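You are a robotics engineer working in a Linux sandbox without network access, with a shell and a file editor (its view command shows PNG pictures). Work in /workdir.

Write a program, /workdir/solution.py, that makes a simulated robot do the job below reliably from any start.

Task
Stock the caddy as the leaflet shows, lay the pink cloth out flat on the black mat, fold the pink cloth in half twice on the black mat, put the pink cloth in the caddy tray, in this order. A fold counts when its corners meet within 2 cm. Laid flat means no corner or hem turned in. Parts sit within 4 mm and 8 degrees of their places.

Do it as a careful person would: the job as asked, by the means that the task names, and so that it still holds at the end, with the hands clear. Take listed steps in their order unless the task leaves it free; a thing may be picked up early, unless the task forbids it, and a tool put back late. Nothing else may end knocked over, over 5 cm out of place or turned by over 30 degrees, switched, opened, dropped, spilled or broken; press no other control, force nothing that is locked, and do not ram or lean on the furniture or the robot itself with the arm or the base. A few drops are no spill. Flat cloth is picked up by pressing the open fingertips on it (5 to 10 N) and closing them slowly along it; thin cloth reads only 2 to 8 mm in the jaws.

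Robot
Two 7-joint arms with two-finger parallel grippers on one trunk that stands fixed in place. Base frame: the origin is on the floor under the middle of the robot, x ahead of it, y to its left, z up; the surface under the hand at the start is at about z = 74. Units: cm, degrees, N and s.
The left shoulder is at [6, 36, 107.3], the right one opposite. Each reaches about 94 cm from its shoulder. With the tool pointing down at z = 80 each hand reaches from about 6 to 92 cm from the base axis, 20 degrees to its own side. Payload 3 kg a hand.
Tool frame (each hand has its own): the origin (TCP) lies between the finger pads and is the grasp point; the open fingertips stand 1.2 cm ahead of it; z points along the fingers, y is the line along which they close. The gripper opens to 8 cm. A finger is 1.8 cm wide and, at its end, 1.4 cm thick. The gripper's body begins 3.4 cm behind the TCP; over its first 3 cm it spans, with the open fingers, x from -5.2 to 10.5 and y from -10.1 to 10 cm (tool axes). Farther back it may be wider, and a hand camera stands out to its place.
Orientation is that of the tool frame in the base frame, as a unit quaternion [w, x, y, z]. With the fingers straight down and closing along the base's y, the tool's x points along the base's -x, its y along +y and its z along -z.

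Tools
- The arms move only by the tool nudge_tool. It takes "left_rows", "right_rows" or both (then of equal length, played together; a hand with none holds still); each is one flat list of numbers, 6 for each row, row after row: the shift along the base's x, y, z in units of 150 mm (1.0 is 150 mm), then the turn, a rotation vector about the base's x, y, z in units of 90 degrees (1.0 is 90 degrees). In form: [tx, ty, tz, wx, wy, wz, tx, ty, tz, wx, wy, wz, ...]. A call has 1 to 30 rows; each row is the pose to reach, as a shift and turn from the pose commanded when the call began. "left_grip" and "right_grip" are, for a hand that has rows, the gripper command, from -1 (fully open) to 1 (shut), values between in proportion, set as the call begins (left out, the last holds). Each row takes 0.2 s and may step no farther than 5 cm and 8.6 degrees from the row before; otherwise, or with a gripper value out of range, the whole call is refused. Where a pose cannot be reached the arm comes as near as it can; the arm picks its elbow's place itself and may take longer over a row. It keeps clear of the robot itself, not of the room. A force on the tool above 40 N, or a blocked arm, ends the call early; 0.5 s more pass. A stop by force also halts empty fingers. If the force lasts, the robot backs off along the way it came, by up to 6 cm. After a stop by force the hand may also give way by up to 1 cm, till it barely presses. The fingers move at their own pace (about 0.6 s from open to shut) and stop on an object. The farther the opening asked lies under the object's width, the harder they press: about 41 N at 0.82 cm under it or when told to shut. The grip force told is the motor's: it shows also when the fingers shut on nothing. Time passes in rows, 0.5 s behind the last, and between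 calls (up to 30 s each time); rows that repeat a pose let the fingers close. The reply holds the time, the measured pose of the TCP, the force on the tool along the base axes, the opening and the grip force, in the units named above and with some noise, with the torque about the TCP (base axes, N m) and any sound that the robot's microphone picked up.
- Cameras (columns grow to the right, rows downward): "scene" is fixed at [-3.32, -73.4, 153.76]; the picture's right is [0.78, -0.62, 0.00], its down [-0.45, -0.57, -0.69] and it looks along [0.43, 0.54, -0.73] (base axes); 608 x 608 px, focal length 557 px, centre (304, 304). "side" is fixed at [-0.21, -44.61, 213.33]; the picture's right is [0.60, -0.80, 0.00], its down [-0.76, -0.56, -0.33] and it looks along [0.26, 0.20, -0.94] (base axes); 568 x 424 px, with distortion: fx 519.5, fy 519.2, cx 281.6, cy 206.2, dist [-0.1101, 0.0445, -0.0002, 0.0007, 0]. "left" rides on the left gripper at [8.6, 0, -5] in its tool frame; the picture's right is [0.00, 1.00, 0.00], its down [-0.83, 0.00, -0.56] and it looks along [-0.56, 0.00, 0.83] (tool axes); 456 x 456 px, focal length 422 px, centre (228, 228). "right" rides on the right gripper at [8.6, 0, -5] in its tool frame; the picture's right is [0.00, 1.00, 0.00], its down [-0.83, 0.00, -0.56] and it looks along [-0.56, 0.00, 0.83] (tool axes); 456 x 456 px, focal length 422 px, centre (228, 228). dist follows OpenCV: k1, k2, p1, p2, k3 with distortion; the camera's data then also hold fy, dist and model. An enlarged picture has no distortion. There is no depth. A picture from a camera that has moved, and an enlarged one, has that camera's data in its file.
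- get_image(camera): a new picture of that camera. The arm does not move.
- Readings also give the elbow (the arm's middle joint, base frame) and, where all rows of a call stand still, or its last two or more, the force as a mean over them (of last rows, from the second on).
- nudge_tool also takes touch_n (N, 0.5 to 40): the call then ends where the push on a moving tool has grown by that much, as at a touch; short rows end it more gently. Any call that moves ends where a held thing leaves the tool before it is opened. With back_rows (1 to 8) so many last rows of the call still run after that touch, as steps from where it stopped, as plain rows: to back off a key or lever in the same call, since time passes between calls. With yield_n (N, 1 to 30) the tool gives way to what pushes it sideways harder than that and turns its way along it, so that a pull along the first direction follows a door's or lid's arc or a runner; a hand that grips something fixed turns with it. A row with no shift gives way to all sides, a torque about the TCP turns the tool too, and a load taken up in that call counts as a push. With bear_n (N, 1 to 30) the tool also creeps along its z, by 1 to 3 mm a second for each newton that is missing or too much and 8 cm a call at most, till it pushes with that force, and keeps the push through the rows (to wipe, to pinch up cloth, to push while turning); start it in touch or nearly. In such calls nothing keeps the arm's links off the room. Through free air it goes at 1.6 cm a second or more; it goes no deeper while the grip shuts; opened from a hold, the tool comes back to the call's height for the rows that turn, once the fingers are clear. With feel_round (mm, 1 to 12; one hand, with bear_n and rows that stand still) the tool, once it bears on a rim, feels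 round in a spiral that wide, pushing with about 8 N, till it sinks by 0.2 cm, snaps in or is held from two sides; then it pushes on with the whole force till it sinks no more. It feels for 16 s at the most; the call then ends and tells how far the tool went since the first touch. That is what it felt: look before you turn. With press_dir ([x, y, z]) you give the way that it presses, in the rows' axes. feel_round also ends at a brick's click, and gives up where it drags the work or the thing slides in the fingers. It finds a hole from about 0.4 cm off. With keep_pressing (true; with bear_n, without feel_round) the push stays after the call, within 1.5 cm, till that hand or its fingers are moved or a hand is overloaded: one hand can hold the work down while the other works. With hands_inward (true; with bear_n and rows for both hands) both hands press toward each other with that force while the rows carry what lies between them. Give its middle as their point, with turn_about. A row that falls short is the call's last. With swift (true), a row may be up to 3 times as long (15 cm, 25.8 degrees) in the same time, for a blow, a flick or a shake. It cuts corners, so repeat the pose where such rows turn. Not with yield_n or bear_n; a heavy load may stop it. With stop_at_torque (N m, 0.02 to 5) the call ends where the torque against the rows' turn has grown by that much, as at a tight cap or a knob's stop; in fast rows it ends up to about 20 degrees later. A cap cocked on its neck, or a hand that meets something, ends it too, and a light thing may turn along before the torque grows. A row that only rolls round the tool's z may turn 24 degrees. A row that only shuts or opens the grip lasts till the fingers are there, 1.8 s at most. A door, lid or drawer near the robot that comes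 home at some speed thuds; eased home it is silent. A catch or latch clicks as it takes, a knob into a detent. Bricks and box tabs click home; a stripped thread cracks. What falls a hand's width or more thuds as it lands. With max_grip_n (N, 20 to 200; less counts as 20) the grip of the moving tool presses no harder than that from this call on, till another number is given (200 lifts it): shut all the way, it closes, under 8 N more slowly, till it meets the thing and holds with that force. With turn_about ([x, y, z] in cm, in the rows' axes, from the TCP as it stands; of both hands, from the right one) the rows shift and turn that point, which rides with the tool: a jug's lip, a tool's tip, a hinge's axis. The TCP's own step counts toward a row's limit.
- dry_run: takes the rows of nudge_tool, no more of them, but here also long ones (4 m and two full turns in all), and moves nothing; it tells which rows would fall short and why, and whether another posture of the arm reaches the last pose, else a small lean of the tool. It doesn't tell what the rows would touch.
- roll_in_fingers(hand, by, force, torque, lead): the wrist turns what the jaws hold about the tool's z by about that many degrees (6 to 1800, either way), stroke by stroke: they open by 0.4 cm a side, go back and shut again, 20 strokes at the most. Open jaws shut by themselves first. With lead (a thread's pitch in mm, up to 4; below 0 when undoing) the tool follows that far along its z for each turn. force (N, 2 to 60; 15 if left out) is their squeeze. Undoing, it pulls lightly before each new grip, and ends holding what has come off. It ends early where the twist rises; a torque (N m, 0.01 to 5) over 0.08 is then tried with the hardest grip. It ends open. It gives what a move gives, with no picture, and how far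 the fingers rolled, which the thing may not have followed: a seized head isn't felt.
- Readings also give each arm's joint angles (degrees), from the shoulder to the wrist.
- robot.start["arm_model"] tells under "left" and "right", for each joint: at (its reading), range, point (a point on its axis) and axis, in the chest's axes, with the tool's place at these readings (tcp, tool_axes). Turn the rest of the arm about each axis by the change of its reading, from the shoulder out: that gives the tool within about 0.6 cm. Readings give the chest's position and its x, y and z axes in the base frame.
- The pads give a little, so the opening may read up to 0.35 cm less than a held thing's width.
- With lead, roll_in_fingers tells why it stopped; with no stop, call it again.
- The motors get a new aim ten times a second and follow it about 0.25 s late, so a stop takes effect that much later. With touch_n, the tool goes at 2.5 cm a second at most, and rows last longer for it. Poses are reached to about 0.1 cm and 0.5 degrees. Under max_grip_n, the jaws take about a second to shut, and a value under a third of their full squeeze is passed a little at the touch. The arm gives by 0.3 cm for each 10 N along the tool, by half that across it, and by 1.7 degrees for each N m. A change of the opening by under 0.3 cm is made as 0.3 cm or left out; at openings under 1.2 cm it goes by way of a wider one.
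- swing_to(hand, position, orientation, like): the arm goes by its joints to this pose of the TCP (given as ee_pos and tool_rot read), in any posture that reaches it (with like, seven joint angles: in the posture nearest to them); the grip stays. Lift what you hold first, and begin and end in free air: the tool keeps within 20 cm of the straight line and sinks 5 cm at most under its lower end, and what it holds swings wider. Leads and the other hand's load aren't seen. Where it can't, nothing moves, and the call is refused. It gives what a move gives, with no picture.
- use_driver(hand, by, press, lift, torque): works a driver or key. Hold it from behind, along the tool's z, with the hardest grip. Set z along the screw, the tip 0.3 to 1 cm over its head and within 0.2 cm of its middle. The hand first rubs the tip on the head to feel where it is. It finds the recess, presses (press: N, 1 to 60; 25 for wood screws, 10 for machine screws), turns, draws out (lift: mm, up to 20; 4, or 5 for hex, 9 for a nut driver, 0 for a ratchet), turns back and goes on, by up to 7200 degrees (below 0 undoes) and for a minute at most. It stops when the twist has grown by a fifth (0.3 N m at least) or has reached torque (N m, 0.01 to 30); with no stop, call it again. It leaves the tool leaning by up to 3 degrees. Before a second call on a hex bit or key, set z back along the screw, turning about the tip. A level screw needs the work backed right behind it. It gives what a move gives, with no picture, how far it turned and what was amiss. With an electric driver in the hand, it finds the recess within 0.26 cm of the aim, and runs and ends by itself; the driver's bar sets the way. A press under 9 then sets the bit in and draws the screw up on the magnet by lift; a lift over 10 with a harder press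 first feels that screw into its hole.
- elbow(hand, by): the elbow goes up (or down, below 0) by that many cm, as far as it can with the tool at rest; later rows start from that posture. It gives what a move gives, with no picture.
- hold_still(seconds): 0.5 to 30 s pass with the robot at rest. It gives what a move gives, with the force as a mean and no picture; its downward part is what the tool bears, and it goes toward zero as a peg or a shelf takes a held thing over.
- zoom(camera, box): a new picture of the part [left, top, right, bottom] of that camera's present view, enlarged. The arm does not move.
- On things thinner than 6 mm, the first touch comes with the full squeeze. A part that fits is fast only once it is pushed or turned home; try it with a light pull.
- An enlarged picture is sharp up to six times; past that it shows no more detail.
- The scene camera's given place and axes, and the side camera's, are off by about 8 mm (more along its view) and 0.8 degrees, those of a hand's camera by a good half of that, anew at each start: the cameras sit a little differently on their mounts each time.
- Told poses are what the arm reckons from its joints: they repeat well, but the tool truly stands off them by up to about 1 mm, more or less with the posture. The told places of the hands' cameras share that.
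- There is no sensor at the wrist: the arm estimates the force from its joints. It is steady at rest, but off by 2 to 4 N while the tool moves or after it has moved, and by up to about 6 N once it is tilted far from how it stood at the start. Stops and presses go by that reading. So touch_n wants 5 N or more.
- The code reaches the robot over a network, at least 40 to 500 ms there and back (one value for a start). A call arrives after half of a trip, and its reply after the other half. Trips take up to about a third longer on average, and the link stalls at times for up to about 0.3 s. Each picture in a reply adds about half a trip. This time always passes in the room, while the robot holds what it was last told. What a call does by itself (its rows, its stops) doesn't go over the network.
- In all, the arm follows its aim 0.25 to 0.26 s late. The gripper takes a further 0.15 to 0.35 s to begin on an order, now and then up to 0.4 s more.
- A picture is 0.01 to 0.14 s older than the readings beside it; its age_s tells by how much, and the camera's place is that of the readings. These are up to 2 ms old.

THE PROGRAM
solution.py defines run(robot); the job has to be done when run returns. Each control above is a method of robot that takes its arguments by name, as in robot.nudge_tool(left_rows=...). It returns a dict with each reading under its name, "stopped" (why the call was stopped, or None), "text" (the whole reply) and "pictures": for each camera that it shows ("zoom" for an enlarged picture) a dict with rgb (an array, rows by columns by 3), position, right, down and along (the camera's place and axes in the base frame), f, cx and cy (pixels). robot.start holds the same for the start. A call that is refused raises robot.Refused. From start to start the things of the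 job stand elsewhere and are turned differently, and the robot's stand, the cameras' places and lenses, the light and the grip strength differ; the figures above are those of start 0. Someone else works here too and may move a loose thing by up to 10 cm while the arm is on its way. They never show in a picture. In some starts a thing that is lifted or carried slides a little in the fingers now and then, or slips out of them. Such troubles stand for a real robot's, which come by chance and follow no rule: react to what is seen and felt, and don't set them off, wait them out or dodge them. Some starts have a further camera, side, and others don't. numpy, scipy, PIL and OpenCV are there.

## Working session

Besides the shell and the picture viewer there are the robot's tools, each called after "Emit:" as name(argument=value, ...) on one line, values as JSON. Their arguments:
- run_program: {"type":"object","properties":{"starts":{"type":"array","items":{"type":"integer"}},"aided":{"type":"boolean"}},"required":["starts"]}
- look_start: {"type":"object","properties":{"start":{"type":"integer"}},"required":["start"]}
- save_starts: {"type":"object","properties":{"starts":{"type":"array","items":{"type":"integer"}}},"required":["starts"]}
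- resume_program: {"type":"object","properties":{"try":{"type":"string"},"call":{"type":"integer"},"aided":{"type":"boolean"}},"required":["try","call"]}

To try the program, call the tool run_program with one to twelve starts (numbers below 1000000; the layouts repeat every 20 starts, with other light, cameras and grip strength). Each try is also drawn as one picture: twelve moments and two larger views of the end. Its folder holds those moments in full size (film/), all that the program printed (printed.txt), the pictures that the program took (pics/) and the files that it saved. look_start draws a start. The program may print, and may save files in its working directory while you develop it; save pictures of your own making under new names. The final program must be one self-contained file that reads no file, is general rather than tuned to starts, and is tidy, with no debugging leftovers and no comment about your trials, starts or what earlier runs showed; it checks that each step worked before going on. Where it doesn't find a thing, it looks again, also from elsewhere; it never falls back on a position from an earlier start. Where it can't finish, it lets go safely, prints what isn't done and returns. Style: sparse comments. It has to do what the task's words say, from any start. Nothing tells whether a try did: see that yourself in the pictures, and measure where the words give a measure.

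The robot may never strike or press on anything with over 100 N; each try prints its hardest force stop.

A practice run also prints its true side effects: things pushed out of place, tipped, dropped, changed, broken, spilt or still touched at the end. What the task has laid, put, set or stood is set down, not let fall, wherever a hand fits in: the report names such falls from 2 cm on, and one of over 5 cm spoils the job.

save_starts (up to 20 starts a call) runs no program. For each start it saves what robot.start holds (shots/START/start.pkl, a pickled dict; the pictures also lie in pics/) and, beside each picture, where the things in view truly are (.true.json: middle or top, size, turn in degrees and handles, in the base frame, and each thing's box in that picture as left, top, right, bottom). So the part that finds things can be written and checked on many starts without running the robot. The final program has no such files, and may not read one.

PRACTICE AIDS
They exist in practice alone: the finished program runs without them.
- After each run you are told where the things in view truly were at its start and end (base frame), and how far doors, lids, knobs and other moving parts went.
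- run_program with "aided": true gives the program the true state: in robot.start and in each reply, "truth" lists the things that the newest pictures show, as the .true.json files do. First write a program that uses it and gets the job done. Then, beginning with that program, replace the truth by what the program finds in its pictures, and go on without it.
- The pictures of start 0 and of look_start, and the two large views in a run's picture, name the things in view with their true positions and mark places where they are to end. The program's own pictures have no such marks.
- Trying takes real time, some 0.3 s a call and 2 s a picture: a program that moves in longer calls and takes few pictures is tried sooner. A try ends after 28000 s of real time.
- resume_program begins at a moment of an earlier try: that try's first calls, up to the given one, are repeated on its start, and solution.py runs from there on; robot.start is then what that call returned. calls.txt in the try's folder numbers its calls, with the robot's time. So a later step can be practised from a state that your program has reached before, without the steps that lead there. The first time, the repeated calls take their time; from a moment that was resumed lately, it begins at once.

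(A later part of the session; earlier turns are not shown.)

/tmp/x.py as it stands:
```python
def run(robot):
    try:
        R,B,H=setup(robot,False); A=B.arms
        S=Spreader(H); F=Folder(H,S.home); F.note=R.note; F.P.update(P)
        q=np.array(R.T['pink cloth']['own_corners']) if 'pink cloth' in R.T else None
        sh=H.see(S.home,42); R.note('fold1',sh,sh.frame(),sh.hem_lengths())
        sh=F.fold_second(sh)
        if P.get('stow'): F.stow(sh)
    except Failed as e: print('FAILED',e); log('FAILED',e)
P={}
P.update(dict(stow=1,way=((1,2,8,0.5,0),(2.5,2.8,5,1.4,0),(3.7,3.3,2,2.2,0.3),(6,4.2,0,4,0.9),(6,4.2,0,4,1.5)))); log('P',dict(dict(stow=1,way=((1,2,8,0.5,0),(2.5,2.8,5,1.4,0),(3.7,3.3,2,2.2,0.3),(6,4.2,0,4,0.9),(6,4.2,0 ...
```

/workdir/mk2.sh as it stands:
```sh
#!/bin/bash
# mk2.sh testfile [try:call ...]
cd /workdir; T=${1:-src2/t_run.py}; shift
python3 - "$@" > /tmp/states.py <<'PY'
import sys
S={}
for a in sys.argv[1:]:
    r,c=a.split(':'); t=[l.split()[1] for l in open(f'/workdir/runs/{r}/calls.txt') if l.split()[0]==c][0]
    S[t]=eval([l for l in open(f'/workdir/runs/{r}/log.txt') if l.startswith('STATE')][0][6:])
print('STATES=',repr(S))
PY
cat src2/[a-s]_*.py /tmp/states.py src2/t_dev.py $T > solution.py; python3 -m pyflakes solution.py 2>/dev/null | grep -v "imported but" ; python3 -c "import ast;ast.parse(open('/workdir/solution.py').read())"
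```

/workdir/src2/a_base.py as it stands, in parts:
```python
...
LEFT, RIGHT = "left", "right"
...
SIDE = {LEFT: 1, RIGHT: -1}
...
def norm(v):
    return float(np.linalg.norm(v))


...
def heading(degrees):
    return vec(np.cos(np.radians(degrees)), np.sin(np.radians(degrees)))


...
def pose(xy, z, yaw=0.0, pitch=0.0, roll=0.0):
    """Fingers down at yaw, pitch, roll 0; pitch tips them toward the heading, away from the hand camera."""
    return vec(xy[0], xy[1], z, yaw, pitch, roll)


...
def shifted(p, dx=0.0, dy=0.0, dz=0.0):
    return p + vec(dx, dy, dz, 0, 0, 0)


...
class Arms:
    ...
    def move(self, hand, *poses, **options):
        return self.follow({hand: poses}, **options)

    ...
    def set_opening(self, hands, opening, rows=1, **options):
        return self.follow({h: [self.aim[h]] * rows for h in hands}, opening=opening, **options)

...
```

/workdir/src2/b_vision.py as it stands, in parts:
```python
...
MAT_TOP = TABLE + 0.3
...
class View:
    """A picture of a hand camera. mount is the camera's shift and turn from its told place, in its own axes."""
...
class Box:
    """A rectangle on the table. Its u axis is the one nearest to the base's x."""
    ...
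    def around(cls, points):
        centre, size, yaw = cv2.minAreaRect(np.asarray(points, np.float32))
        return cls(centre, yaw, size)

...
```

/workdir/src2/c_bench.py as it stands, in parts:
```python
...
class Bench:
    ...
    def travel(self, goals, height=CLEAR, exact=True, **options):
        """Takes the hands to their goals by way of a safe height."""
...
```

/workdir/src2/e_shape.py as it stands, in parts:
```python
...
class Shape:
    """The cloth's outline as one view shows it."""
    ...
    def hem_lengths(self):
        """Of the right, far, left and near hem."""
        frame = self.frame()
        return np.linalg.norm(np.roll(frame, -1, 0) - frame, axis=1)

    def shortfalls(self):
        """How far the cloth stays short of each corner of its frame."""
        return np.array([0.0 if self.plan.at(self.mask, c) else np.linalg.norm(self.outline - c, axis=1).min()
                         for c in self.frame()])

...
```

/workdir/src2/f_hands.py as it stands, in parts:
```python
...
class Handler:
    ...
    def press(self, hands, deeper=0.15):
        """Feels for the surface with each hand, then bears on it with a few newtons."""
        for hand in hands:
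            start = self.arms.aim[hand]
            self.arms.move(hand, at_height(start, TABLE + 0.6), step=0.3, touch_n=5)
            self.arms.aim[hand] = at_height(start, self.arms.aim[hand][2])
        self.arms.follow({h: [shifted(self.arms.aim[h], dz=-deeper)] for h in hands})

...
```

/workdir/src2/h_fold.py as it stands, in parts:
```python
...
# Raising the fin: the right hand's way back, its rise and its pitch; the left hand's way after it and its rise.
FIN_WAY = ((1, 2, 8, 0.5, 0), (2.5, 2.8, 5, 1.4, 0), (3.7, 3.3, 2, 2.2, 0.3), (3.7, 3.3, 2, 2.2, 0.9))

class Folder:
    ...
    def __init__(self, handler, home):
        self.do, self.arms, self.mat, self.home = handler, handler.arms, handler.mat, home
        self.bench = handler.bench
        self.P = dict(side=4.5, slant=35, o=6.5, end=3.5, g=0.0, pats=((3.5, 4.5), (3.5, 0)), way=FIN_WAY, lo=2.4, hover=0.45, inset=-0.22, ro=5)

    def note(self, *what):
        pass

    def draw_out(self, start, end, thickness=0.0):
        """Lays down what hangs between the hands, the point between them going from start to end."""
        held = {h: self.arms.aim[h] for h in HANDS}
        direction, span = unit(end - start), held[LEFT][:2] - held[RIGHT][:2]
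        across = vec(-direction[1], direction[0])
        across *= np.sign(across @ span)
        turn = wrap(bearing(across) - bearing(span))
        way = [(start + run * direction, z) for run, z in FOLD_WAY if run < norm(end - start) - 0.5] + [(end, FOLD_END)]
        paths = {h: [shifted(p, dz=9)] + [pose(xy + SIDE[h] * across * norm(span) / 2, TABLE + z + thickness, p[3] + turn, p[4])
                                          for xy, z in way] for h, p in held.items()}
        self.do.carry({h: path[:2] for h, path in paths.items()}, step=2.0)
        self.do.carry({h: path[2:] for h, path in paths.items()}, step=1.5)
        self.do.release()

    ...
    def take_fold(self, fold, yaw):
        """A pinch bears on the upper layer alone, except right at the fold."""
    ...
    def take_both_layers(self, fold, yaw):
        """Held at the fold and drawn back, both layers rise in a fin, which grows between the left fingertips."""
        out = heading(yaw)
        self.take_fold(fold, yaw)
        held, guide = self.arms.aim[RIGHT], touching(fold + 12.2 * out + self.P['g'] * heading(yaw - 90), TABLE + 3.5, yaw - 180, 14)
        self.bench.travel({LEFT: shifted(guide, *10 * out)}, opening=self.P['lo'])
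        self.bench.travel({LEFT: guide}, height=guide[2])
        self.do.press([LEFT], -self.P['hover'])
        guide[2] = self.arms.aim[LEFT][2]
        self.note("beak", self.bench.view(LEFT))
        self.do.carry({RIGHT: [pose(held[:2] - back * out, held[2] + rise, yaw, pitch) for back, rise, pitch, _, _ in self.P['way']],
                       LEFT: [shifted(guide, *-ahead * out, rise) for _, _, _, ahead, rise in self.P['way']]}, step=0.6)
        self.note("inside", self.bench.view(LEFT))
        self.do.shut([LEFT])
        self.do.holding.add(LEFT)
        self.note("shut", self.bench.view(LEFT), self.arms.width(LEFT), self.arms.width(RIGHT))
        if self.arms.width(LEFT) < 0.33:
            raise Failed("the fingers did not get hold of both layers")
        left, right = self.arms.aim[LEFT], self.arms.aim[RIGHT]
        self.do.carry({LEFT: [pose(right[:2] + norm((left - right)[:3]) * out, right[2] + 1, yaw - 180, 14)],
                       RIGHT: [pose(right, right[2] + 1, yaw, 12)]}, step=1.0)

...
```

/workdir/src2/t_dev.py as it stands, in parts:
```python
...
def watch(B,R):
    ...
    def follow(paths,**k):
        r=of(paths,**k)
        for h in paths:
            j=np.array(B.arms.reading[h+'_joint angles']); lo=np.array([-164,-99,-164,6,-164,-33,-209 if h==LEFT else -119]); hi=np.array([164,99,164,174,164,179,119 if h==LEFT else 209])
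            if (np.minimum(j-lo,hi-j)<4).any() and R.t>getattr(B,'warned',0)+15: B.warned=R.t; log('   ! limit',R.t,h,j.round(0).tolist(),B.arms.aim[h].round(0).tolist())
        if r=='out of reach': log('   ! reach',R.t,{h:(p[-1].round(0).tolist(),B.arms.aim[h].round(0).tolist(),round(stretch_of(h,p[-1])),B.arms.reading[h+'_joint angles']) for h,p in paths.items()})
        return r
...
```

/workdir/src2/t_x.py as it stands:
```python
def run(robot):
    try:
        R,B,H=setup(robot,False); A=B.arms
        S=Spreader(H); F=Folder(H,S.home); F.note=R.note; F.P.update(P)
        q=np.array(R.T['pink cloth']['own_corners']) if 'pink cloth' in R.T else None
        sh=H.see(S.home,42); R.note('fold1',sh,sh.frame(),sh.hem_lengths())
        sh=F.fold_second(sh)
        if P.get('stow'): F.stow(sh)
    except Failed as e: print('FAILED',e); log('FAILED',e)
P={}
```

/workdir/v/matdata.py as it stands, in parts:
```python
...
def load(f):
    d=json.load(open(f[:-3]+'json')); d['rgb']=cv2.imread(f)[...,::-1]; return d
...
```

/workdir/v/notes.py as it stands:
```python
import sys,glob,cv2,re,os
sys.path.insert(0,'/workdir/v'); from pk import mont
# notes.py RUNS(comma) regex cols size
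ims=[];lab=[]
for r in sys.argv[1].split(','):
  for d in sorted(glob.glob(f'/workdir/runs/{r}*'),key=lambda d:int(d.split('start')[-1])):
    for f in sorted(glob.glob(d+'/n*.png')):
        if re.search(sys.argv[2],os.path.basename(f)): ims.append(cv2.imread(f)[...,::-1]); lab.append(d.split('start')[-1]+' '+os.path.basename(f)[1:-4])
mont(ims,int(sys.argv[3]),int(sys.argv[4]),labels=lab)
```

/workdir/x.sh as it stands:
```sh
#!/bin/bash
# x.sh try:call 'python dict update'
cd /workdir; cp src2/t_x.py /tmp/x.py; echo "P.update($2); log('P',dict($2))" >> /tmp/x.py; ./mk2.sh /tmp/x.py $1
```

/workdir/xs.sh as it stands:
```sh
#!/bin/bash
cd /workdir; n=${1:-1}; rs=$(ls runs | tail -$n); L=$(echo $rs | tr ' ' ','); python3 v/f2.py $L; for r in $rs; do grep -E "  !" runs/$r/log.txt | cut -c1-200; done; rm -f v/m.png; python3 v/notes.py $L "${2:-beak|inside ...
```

View /workdir/v/m.png

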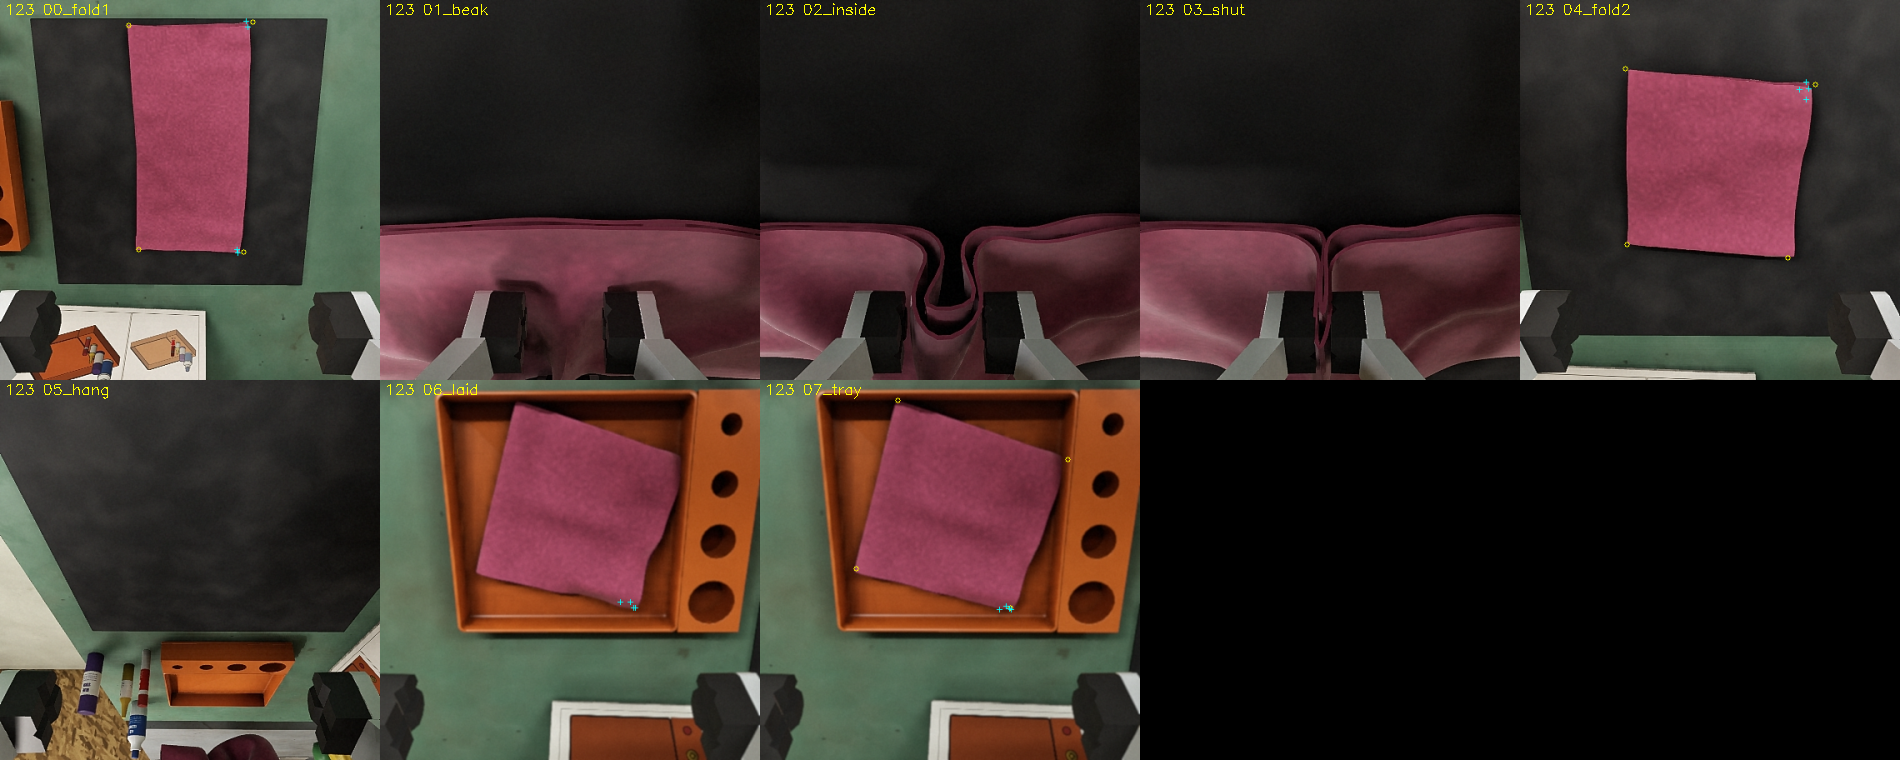

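```bash
cd /workdir; sed -i 's/-33,-209 if h==LEFT else -119\]/-33,-209]/; s/179,119 if h==LEFT else 209\]/179,119]/' src2/t_dev.py; ./x.sh 102_start131:113 "dict(way=((1,2,8,0.5,0),(2.5,2.8,5,1.4,0),(3.7,3.3,2,2.2,0.3),(6,4.2,0,4,0.9),(6,4.2,0,4,1.5)))"
```

```text
(no output)
```

Emit:
resume_program(try="102_start131", call=113, aided=true)

```text
start 131: the program ran to its end; ended at 310 s after 27 calls; force stops 1, the hardest at 40 N; side effects: care cloth is still touched; picture: runs/104_start131/film.png
truly, at the start (base frame, cm): spray bottle middle [47.2, -54.5, 79.7], turned 123.0 degrees; glue stick middle [40.1, -34.3, 78.6], turned 67.0 degrees; oil dropper middle [36.5, -39.6, 78.4], turned -80.0 degrees; tube of nozzle needles middle [33.7, -28.3, 78.3], turned -66.0 degrees; pink cloth middle [59.3, 31.3, 76.0], its own corners [[51.3, 24.6, 74.1], [60.2, 30.2, 74.1], [62.4, 41.1, 74.4], [62.1, 25.2, 74.1]], 19% lying open; black mat top [53.2, -3.0, 74.3], turned -90.0 degrees; caddy tray top [54.7, -39.5, 74.7], turned -90.0 degrees; cleaning caddy middle [54.7, -36.8, 75.6], turned -90.0 degrees
truly, at the end (base frame, cm): spray bottle middle [47.2, -54.5, 79.7], turned 123.0 degrees; glue stick middle [40.1, -34.3, 78.6], turned 67.0 degrees; oil dropper middle [36.5, -39.6, 78.4], turned -80.0 degrees; tube of nozzle needles middle [33.7, -28.3, 78.3], turned -66.0 degrees; pink cloth middle [51.2, -7.2, 75.5], its own corners [[39.3, -0.4, 75.5], [62.5, 0.5, 74.4], [62.6, 0.2, 74.5], [39.6, -0.1, 75.4]], 42% lying open; black mat top [53.2, -3.0, 74.3], turned -90.0 degrees; caddy tray top [54.7, -39.5, 74.7], turned -90.0 degrees; cleaning caddy middle [54.7, -36.8, 75.6], turned -90.0 degrees; leaflet middle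 [89.4, -23.9, 87.3], turned -79.0 degrees
FAILED the fingers did not get hold of both layers
```

```bash
cd /workdir; ./x.sh 102_start122:152 "dict(way=((1,2,8,0.5,0),(2.5,2.8,5,1.4,0),(3.7,3.3,2,2.2,0.3),(6,4.2,0,4,0.9),(6,4.2,0,4,1.5)))"
```

```text
(no output)
```

Emit:
resume_program(try="102_start122", call=152, aided=true)

```text
start 122: the program ran to its end; ended at 377 s after 25 calls; force stops 0; side effects: none; picture: runs/105_start122/film.png
truly, at the start (base frame, cm): spray bottle middle [43.7, -34.7, 79.7], turned -29.0 degrees; glue stick middle [48.9, -42.6, 78.6], turned -119.0 degrees; oil dropper middle [48.1, -23.4, 78.4], turned -109.0 degrees; tube of nozzle needles middle [48.7, -19.3, 78.3], turned -123.0 degrees; pink cloth middle [69.0, 41.4, 76.0], its own corners [[58.5, 37.6, 74.1], [68.9, 40.3, 74.1], [74.7, 50.8, 74.1], [71.0, 33.1, 74.3]], 20% lying open; black mat top [63.2, 7.0, 74.3], turned -90.0 degrees; caddy tray top [64.7, -29.5, 74.7], turned -90.0 degrees; cleaning caddy middle [64.7, -26.8, 75.6], turned -90.0 degrees
truly, at the end (base frame, cm): spray bottle middle [43.7, -34.7, 79.7], turned -29.0 degrees; glue stick middle [48.9, -42.6, 78.6], turned -119.0 degrees; oil dropper middle [48.1, -23.4, 78.4], turned -109.0 degrees; tube of nozzle needles middle [48.7, -19.3, 78.3], turned -123.0 degrees; pink cloth middle [66.9, 9.7, 74.8], its own corners [[61.1, 17.2, 74.4], [60.2, 16.2, 74.4], [60.4, 17.3, 74.4], [60.8, 17.5, 75.4]], 26% lying open; black mat top [63.2, 7.0, 74.3], turned -90.0 degrees; caddy tray top [64.7, -29.5, 74.7], turned -90.0 degrees; leaflet middle [95.7, -8.2, 87.3], turned -104.0 degrees; cleaning caddy middle [64.7, -26.8, 75.6], turned -90.0 degrees
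```

```bash
cd /workdir; ./x.sh 102_start120:109 "dict(way=((1,2,8,0.5,0),(2.5,2.8,5,1.4,0),(3.7,3.3,2,2.2,0.3),(6,4.2,0,4,0.9),(6,4.2,0,4,1.5)))"
```

```text
(no output)
```

Emit:
resume_program(try="102_start120", call=109, aided=true)

```text
start 120: the program ran to its end; ended at 306 s after 40 calls; force stops 4, the hardest at 40 N; side effects: none; picture: runs/106_start120/film.png
truly, at the start (base frame, cm): spray bottle middle [41.8, -59.6, 79.7], turned 163.0 degrees; glue stick middle [34.1, -53.5, 78.6], turned 84.0 degrees; oil dropper middle [36.2, -37.7, 78.4], turned -85.0 degrees; tube of nozzle needles middle [34.7, -31.7, 78.3], turned -90.0 degrees; pink cloth middle [56.8, 28.4, 76.0], its own corners [[45.3, 24.0, 74.1], [56.9, 26.7, 74.1], [64.9, 39.3, 74.1], [56.2, 21.8, 74.1]], 25% lying open; black mat top [48.2, -8.0, 74.3], turned -90.0 degrees; caddy tray top [49.7, -44.5, 74.7], turned -90.0 degrees; cleaning caddy middle [49.7, -41.8, 75.6], turned -90.0 degrees; leaflet middle [81.2, -15.0, 87.3], turned -97.0 degrees
truly, at the end (base frame, cm): spray bottle middle [41.8, -59.6, 79.7], turned 163.0 degrees; glue stick middle [34.1, -53.5, 78.6], turned 84.0 degrees; oil dropper middle [36.2, -37.7, 78.4], turned -85.0 degrees; tube of nozzle needles middle [34.7, -31.7, 78.3], turned -90.0 degrees; pink cloth middle [52.5, -5.3, 74.8], its own corners [[45.7, 2.6, 75.3], [46.6, 3.0, 75.6], [47.5, 1.9, 74.4], [46.2, 0.6, 74.4]], 27% lying open; black mat top [48.2, -8.0, 74.3], turned -90.0 degrees; caddy tray top [49.7, -44.5, 74.7], turned -90.0 degrees; leaflet middle [81.2, -15.0, 87.3], turned -97.0 degrees; cleaning caddy middle [49.7, -41.8, 75.6], turned -90.0 degrees
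```

```bash
cd /workdir; ./xs.sh 3 . 5 330
```

```text
104_start131 {'way': ((1, 2, 8, 0.5, 0), (2.5, 2.8, 5, 1.4, 0), (3.7, 3.3, 2, 2.2, 0.3), (6, 4.2, 0, 4, 0.9), (6, 4.2, 0, 4, 1.5))} 
   [2] skew -0.2  0.3 | shut -0.3  0.1 trav 2.7 3.2 w0.0 0.39 FAILED the fingers did not get hold of both layers
105_start122 {'way': ((1, 2, 8, 0.5, 0), (2.5, 2.8, 5, 1.4, 0), (3.7, 3.3, 2, 2.2, 0.3), (6, 4.2, 0, 4, 0.9), (6, 4.2, 0, 4, 1.5))} 
   [2] skew -0.6  0.4 | shut -0.8  0.0 trav 3.7 3.6 w0.43 0.36 | fold2[25] x[-0.2  0.2  0.5 -0.4] y[ 0.1  0.2 -0.1 -1.1] z[ 0.  1.  0.  0.] = 1.7 (1.4)
106_start120 {'way': ((1, 2, 8, 0.5, 0), (2.5, 2.8, 5, 1.4, 0), (3.7, 3.3, 2, 2.2, 0.3), (6, 4.2, 0, 4, 0.9), (6, 4.2, 0, 4, 1.5))} 
   [2] skew -0.5  0.5 | shut -0.6  0.3 trav 3.7 3.5 w0.42 0.33 | fold2[40] x[-0.7  0.2  1.1 -0.2] y[ 0.4  0.8 -0.4 -1.6] z[ 0.9  1.2  0.   0. ] = 2.7 (2.4)
   ! 290.4 stopped in row 1 (right hand): the force on the tool passed its limit at 40 ['pinch', 'pinch', 'shut', 'set_opening'] [([51.22, -8.63, 75.66], 0.36)]
   ! 248.4 stopped in row 1 (right hand): the force on the tool passed its limit at 40 ['take_fold', 'pinch', 'pinch', 'press'] [([46.13, -13.76, 75.91], 4.99)]
   ! 261.3 stopped in row 1 (right hand): the force on the tool passed its limit at 40 ['pinch', 'pinch', 'shut', 'set_opening'] [([46.14, -13.82, 75.74], 4.0)]
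   ! 272.1 stopped in row 1 (right hand): the force on the tool passed its limit at 40 ['pinch', 'pinch', 'shut', 'set_opening'] [([46.14, -13.79, 75.74], 0.33)]
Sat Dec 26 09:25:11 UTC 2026
```

View /workdir/v/m.png

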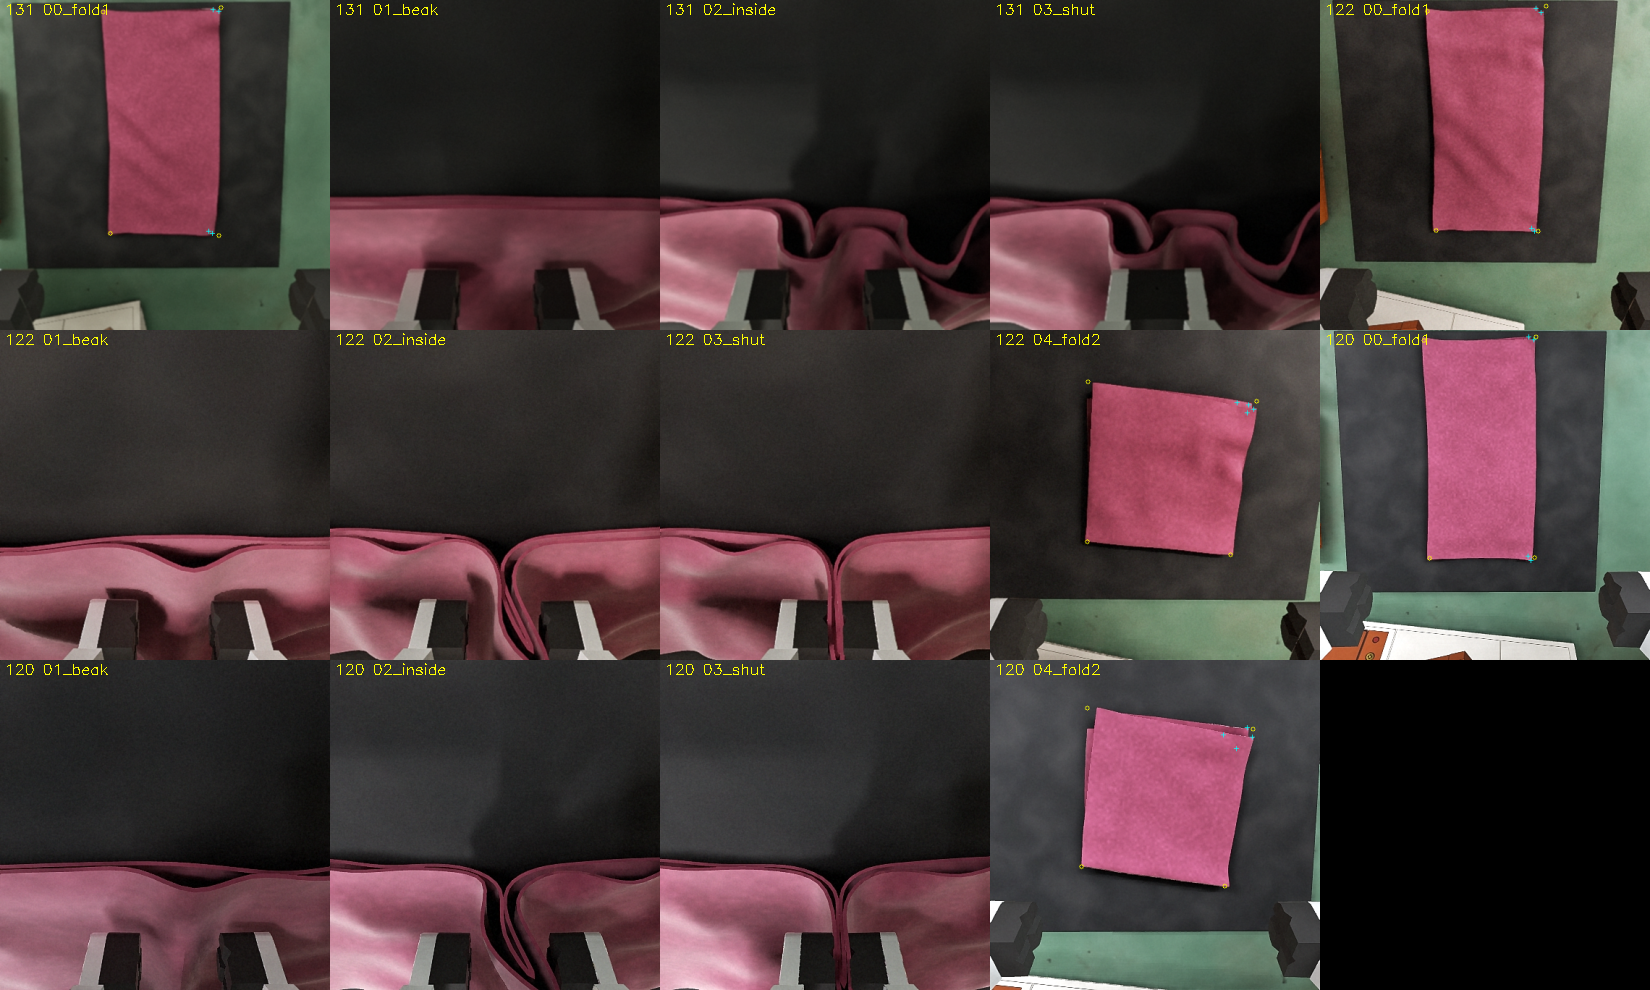

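```bash
cd /workdir; python3 - <<'E'
p='src2/h_fold.py'; s=open(p).read()
s=s.replace("way=FIN_WAY, lo=2.4,","way=FIN_WAY, rb=-0.5, seed=4.5, lag=0, lo=2.4,").replace("g=0.0,","g=-0.3,")
s=s.replace("FIN_WAY = ((1, 2, 8, 0.5, 0), (2.5, 2.8, 5, 1.4, 0), (3.7, 3.3, 2, 2.2, 0.3), (3.7, 3.3, 2, 2.2, 0.9))","FIN_WAY = ((1, 2, 8, 0.5, 0), (2.5, 2.8, 5, 1.4, 0), (3.7, 3.3, 2, 2.2, 0.3), (5.2, 3.9, 0, 3.3, 0.8), (5.2, 3.9, 0, 3.3, 1.4))")
s=s.replace("self.take_fold(fold, yaw)\n","self.take_fold(fold + self.P['rb'] * heading(yaw - 90), yaw)\n")
old=s[s.index("        self.bench.travel({LEFT: shifted(guide, *10 * out)}"):s.index('        self.note("beak"')]
new='''        self.bench.travel({LEFT: shifted(guide, *10 * out)}, opening=self.P['seed'])
        self.bench.travel({LEFT: guide}, height=guide[2])
        self.do.press([LEFT], 0.11)
        guide[2] = self.arms.aim[LEFT][2] + 0.11 + self.P['hover']
        self.arms.set_opening([LEFT], self.P['lo'], rows=2)
        self.arms.move(LEFT, guide)
'''
s=s.replace(old,new)
s=s.replace("paths = {h: [shifted(p, dz=9)] + [pose(xy + SIDE[h] * across * norm(span) / 2,","paths = {h: [shifted(p, dz=9)] + [pose(xy + SIDE[h] * (across * norm(span) - direction * self.P['lag'] * (thickness > 0)) / 2,")
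open(p,'w').write(s)
E
./x.sh 102_start131:113 "dict(lag=1.0)"
```

```text
(no output)
```

Emit:
resume_program(try="102_start131", call=113, aided=true)

```text
start 131: the program ran to its end; ended at 325 s after 27 calls; force stops 0; side effects: none; picture: runs/107_start131/film.png
truly, at the start (base frame, cm): spray bottle middle [47.2, -54.5, 79.7], turned 123.0 degrees; glue stick middle [40.1, -34.3, 78.6], turned 67.0 degrees; oil dropper middle [36.5, -39.6, 78.4], turned -80.0 degrees; tube of nozzle needles middle [33.7, -28.3, 78.3], turned -66.0 degrees; pink cloth middle [59.3, 31.3, 76.0], its own corners [[51.3, 24.6, 74.1], [60.2, 30.2, 74.1], [62.4, 41.1, 74.4], [62.1, 25.2, 74.1]], 19% lying open; black mat top [53.2, -3.0, 74.3], turned -90.0 degrees; caddy tray top [54.7, -39.5, 74.7], turned -90.0 degrees; cleaning caddy middle [54.7, -36.8, 75.6], turned -90.0 degrees
truly, at the end (base frame, cm): spray bottle middle [47.2, -54.5, 79.7], turned 123.0 degrees; glue stick middle [40.1, -34.3, 78.6], turned 67.0 degrees; oil dropper middle [36.5, -39.6, 78.4], turned -80.0 degrees; tube of nozzle needles middle [33.7, -28.3, 78.3], turned -66.0 degrees; pink cloth middle [56.3, -0.7, 74.8], its own corners [[49.2, 5.5, 76.4], [48.5, 5.2, 74.6], [50.0, 6.2, 74.6], [50.0, 6.6, 75.1]], 26% lying open; black mat top [53.2, -3.0, 74.3], turned -90.0 degrees; caddy tray top [54.7, -39.5, 74.7], turned -90.0 degrees; cleaning caddy middle [54.7, -36.8, 75.6], turned -90.0 degrees; leaflet middle [89.4, -23.9, 87.3], turned -79.0 degrees
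FAILED the corners of the second fold do not meet
```

```bash
cd /workdir; ./x.sh 102_start120:109 "dict(lag=1.0)"
```

```text
(no output)
```

Emit:
resume_program(try="102_start120", call=109, aided=true)

```text
start 120: the program ran to its end; ended at 314 s after 49 calls; force stops 3, the hardest at 40 N; side effects: none; picture: runs/108_start120/film.png
truly, at the start (base frame, cm): spray bottle middle [41.8, -59.6, 79.7], turned 163.0 degrees; glue stick middle [34.1, -53.5, 78.6], turned 84.0 degrees; oil dropper middle [36.2, -37.7, 78.4], turned -85.0 degrees; tube of nozzle needles middle [34.7, -31.7, 78.3], turned -90.0 degrees; pink cloth middle [56.8, 28.4, 76.0], its own corners [[45.3, 24.0, 74.1], [56.9, 26.7, 74.1], [64.9, 39.3, 74.1], [56.2, 21.8, 74.1]], 25% lying open; black mat top [48.2, -8.0, 74.3], turned -90.0 degrees; caddy tray top [49.7, -44.5, 74.7], turned -90.0 degrees; cleaning caddy middle [49.7, -41.8, 75.6], turned -90.0 degrees; leaflet middle [81.2, -15.0, 87.3], turned -97.0 degrees
truly, at the end (base frame, cm): spray bottle middle [41.8, -59.6, 79.7], turned 163.0 degrees; glue stick middle [34.1, -53.5, 78.6], turned 84.0 degrees; oil dropper middle [36.2, -37.7, 78.4], turned -85.0 degrees; tube of nozzle needles middle [34.7, -31.7, 78.3], turned -90.0 degrees; pink cloth middle [52.0, -5.6, 74.9], its own corners [[43.5, 1.0, 74.5], [44.8, 1.6, 74.9], [48.6, 2.3, 74.4], [44.4, 0.3, 74.4]], 27% lying open; black mat top [48.2, -8.0, 74.3], turned -90.0 degrees; caddy tray top [49.7, -44.5, 74.7], turned -90.0 degrees; leaflet middle [81.2, -15.0, 87.3], turned -97.0 degrees; cleaning caddy middle [49.7, -41.8, 75.6], turned -90.0 degrees
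```

```bash
cd /workdir; ./xs.sh 2 . 5 330
```

```text
107_start131 {'lag': 1.0} 
   [2] skew -0.2  0.3 | shut -0.9 -0.4 trav 2.9 3.2 w0.36 0.33 | fold2[27] x[-0.4  0.4  0.4 -1.1] y[-0.3  0.8  0.4 -0.6] z[ 1.8  0.5  0.   0. ] = 2.1 (2.1) FAILED the corners of the second fold do not meet
108_start120 {'lag': 1.0} 
   [2] skew -0.5  0.5 | shut -1.3 -0.8 trav 3.2 3.7 w0.33 0.35 | fold2[49] x[-1.1  0.2  4.  -0.2] y[-0.3  0.3  1.  -1. ] z[ 0.1  0.5  0.   0. ] = 5.3 (5.3)
   ! 250.4 stopped in row 1 (right hand): the force on the tool passed its limit at 40 ['pinch', 'pinch', 'shut', 'set_opening'] [([45.54, -13.72, 75.72], 0.11)]
   ! 252.3 stopped in row 1 (right hand): the force on the tool passed its limit at 40 ['take_fold', 'pinch', 'pinch', 'shut'] [([45.68, -13.71, 75.73], 0.07)]
   ! 260.4 stopped in row 1 (right hand): the force on the tool passed its limit at 40 ['pinch', 'pinch', 'shut', 'set_opening'] [([45.74, -13.79, 75.73], 2.99)]
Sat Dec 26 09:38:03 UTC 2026
```

View /workdir/v/m.png

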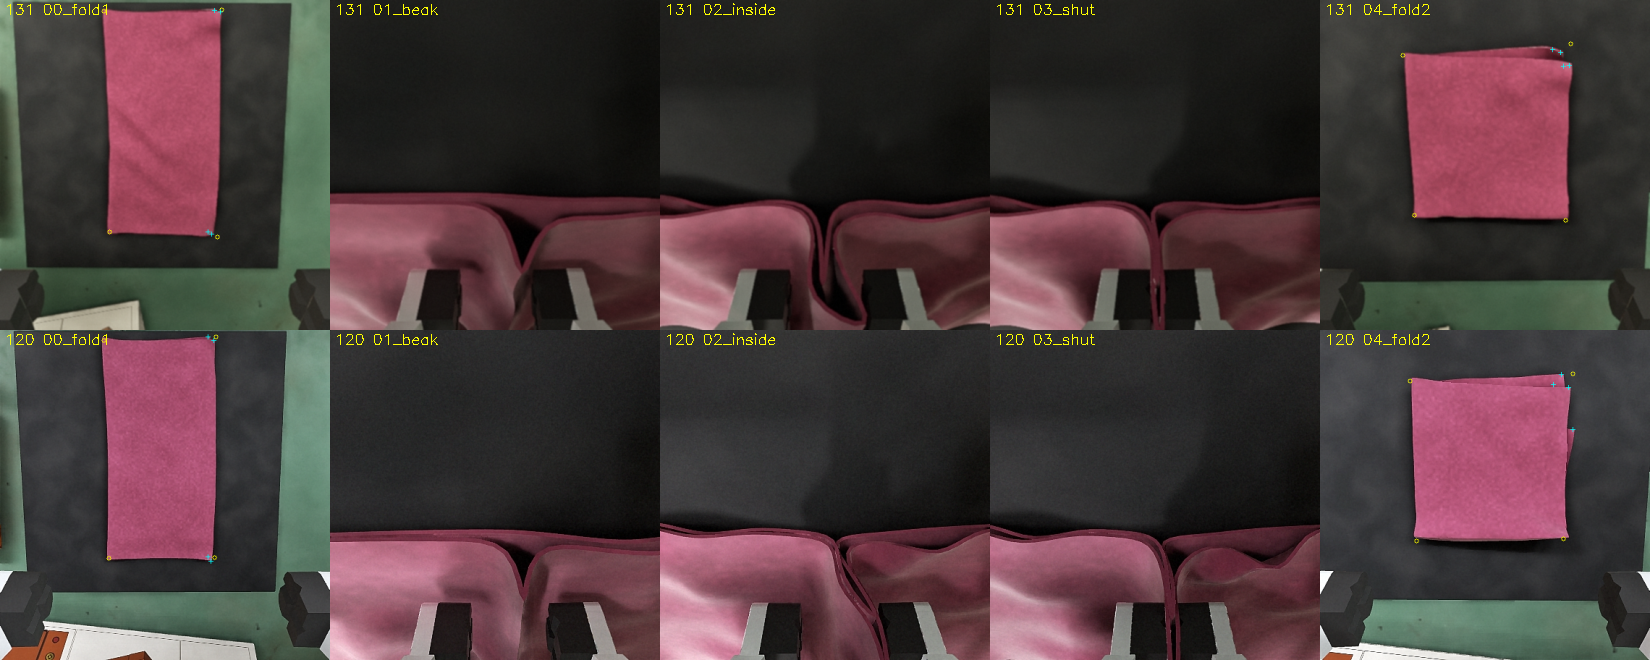

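```bash
cd /workdir; cat > v/reg.py <<'E'
import sys,glob,re,pickle,numpy as np
exec(''.join(open(f'/workdir/src2/{f}.py').read() for f in('a_base','b_vision','e_shape')))
np.set_printoptions(precision=1,suppress=True,linewidth=200,sign=' ')
def loadview(f):
    d,c=pickle.load(open(f,'rb')); v=View.__new__(View); v.__dict__.update(d); v.rgb=v.rgb.astype(np.float32); v.smooth=cv2.GaussianBlur(v.rgb,(0,0),0.8); v.hsv=cv2.cvtColor(v.smooth,cv2.COLOR_RGB2HSV); return v,c
if __name__=='__main__':
  rows=[]
  for r in sys.argv[1].split(','):
    for f in sorted(glob.glob(f'/workdir/runs/{r}*/n*_fold2.pkl')):
        v,c=loadview(f); s=Shape(v,MAT_TOP+0.4); q=np.array(c['own_corners'])
        D=np.linalg.norm(q[:,None]-q,axis=2).max(); D2=np.linalg.norm(q[:,None,:2]-q[:,:2],axis=2).max()
        b=Box.around(s.outline)
        rows.append((D2,f"{f[14:-4]:28} {D:.1f} xy {D2:.1f} ptp {np.ptp(q,axis=0)} hems(r,f,l,n) {s.hem_lengths()} box {b.size} area {s.area:.0f} short {s.shortfalls()}"))
  for _,l in sorted(rows): print(l)
E
python3 v/reg.py 091,097,102,103,105,106,107,108
```

```text
102_start126/n18_fold2       1.2 xy 0.7 ptp [ 0.6  0.6  0.9] hems(r,f,l,n) [ 15.4  15.6  15.   14.6] box [ 15.5  15.7] area 230 short [ 0.1  0.3  0.2  0. ]
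097_start118/n22_fold2       1.8 xy 0.9 ptp [ 0.8  0.6  1.8] hems(r,f,l,n) [ 15.2  15.3  15.6  15. ] box [ 15.8  15.4] area 234 short [ 0.1  0.   0.4  0.1]
097_start113/n10_fold2       1.3 xy 0.9 ptp [ 0.9  0.3  1.1] hems(r,f,l,n) [ 15.2  15.1  15.3  14.8] box [ 15.5  15.4] area 230 short [ 0.1  0.   0.2  0.1]
091_start1/n11_fold2         1.4 xy 1.0 ptp [ 1.   0.5  0.9] hems(r,f,l,n) [ 15.4  15.5  15.   14.8] box [ 15.7  15.7] area 230 short [ 0.   0.3  0.1  0. ]
091_start18/n10_fold2        1.2 xy 1.1 ptp [ 1.1  0.6  0.4] hems(r,f,l,n) [ 15.   15.5  15.2  14.5] box [ 15.4  15.5] area 228 short [ 0.   0.3  0.4  0. ]
097_start100/n10_fold2       1.6 xy 1.1 ptp [ 1.1  0.6  1.2] hems(r,f,l,n) [ 15.2  15.3  15.4  14.8] box [ 15.8  15.4] area 232 short [ 0.1  0.   0.4  0. ]
102_start125/n10_fold2       1.3 xy 1.1 ptp [ 1.1  0.2  0.7] hems(r,f,l,n) [ 15.3  15.   15.1  14.8] box [ 15.4  15.3] area 227 short [ 0.1  0.1  0.4  0. ]
091_start16/n10_fold2        1.3 xy 1.1 ptp [ 1.1  0.6  0.6] hems(r,f,l,n) [ 15.4  15.1  15.   14.8] box [ 15.7  15.4] area 229 short [ 0.   0.3  0.1  0. ]
091_start3/n10_fold2         1.6 xy 1.2 ptp [ 1.2  0.2  1. ] hems(r,f,l,n) [ 15.6  15.2  15.1  15.2] box [ 15.8  15.6] area 235 short [ 0.   0.1  0.   0. ]
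091_start2/n10_fold2         1.4 xy 1.4 ptp [ 1.3  0.4  0.5] hems(r,f,l,n) [ 15.5  15.3  15.1  15. ] box [ 15.8  15.4] area 233 short [ 0.1  0.   0.4  0. ]
102_start129/n12_fold2       2.3 xy 1.4 ptp [ 0.8  1.1  2.2] hems(r,f,l,n) [ 15.5  15.1  15.   15. ] box [ 15.6  15.6] area 230 short [ 0.1  0.2  0.   0. ]
091_start5/n23_fold2         1.7 xy 1.4 ptp [ 0.7  1.4  1.2] hems(r,f,l,n) [ 15.4  15.2  14.8  14.5] box [ 15.6  15.4] area 225 short [ 0.3  0.5  0.2  0. ]
103_start123/n04_fold2       1.5 xy 1.4 ptp [ 1.4  0.6  0.5] hems(r,f,l,n) [ 15.3  14.8  15.3  15.4] box [ 15.6  15.6] area 232 short [ 0.2  0.1  0.1  0.4]
105_start122/n04_fold2       1.7 xy 1.4 ptp [ 0.9  1.3  1. ] hems(r,f,l,n) [ 15.7  15.   15.4  15.5] box [ 16.   15.8] area 238 short [ 0.4  0.   0.   0.4]
102_start123/n10_fold2       1.5 xy 1.4 ptp [ 1.4  0.6  0.9] hems(r,f,l,n) [ 15.2  15.5  15.4  14.8] box [ 15.6  15.5] area 232 short [ 0.1  0.2  0.3  0. ]
097_start112/n10_fold2       1.6 xy 1.5 ptp [ 1.5  0.3  0.9] hems(r,f,l,n) [ 15.3  15.3  15.2  14.9] box [ 15.5  15.4] area 231 short [ 0.1  0.1  0.1  0. ]
097_start103/n13_fold2       1.6 xy 1.6 ptp [ 1.4  0.7  1.4] hems(r,f,l,n) [ 15.5  15.2  15.7  15.3] box [ 15.8  15.7] area 238 short [ 0.1  0.1  0.5  0. ]
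097_start103/n33_fold2       2.0 xy 1.6 ptp [ 1.   1.6  1.8] hems(r,f,l,n) [ 15.5  15.3  15.4  15.2] box [ 15.7  15.8] area 236 short [ 0.2  0.1  0.1  0. ]
102_start130/n14_fold2       1.6 xy 1.6 ptp [ 1.6  0.9  0.8] hems(r,f,l,n) [ 15.3  15.6  15.2  14.7] box [ 15.7  15.6] area 231 short [ 0.1  0.5  0.3  0.1]
091_start14/n14_fold2        1.7 xy 1.6 ptp [ 1.6  0.6  0.9] hems(r,f,l,n) [ 15.2  15.4  14.9  14.5] box [ 15.5  15.5] area 226 short [ 0.1  0.3  0.1  0. ]
102_start132/n11_fold2       1.7 xy 1.7 ptp [ 1.5  0.7  0.8] hems(r,f,l,n) [ 15.4  15.5  15.5  15.1] box [ 15.7  15.5] area 236 short [ 0.2  0.   0.5  0. ]
102_start121/n28_fold2       2.0 xy 1.8 ptp [ 1.5  1.3  1.3] hems(r,f,l,n) [ 15.1  15.7  15.7  14.6] box [ 15.7  15.7] area 233 short [ 0.   0.6  1.2  0.1]
091_start3/n26_fold2         1.8 xy 1.8 ptp [ 1.8  0.4  0.6] hems(r,f,l,n) [ 15.5  15.7  15.2  15.2] box [ 15.9  15.8] area 238 short [ 0.2  0.1  0.2  0. ]
102_start122/n12_fold2       1.9 xy 1.8 ptp [ 1.7  1.1  0.7] hems(r,f,l,n) [ 15.3  15.5  15.6  14.8] box [ 15.7  15.5] area 234 short [ 0.   0.   0.6  0. ]
107_start131/n04_fold2       2.1 xy 2.1 ptp [ 1.5  1.4  1.8] hems(r,f,l,n) [ 15.1  14.8  16.6  15.4] box [ 16.3  15.6] area 239 short [ 0.1  0.   0.1  1. ]
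097_start105/n25_fold2       2.1 xy 2.1 ptp [ 2.   0.6  0.8] hems(r,f,l,n) [ 15.3  15.6  14.9  15.3] box [ 15.8  16.5] area 237 short [ 0.1  0.   0.4  0.2]
102_start120/n10_fold2       2.6 xy 2.1 ptp [ 2.1  1.   1.5] hems(r,f,l,n) [ 15.4  15.2  14.9  14.9] box [ 15.6  15.6] area 230 short [ 0.1  0.1  0.   0. ]
097_start107/n10_fold2       3.6 xy 2.3 ptp [ 1.5  1.8  3. ] hems(r,f,l,n) [ 15.2  15.2  15.1  14.7] box [ 15.5  15.3] area 228 short [ 0.2  0.1  0.2  0. ]
106_start120/n04_fold2       2.7 xy 2.4 ptp [ 1.8  2.4  1.2] hems(r,f,l,n) [ 15.3  14.5  15.6  15.9] box [ 15.8  15.9] area 234 short [ 0.9  0.1  0.   0.4]
097_start106/n10_fold2       2.8 xy 2.7 ptp [ 2.4  1.3  0.6] hems(r,f,l,n) [ 15.3  15.2  15.7  15. ] box [ 15.8  15.5] area 232 short [ 0.3  0.   1.   0. ]
097_start111/n37_fold2       3.0 xy 2.8 ptp [ 2.4  1.7  1.2] hems(r,f,l,n) [ 15.2  15.3  15.3  14.8] box [ 15.6  15.4] area 230 short [ 0.1  0.1  0.2  0.1]
108_start120/n04_fold2       5.3 xy 5.3 ptp [ 5.1  2.   0.5] hems(r,f,l,n) [ 15.5  14.8  15.9  15.3] box [ 16.2  15.8] area 236 short [ 0.1  0.5  0.2  0.8]
091_start6/n10_fold2         17.7 xy 17.7 ptp [  5.8  17.3   1. ] hems(r,f,l,n) [ 21.4  23.6  27.   29.7] box [ 21.2  22.5] area 320 short [  0.2   8.2   0.   12.7]
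```

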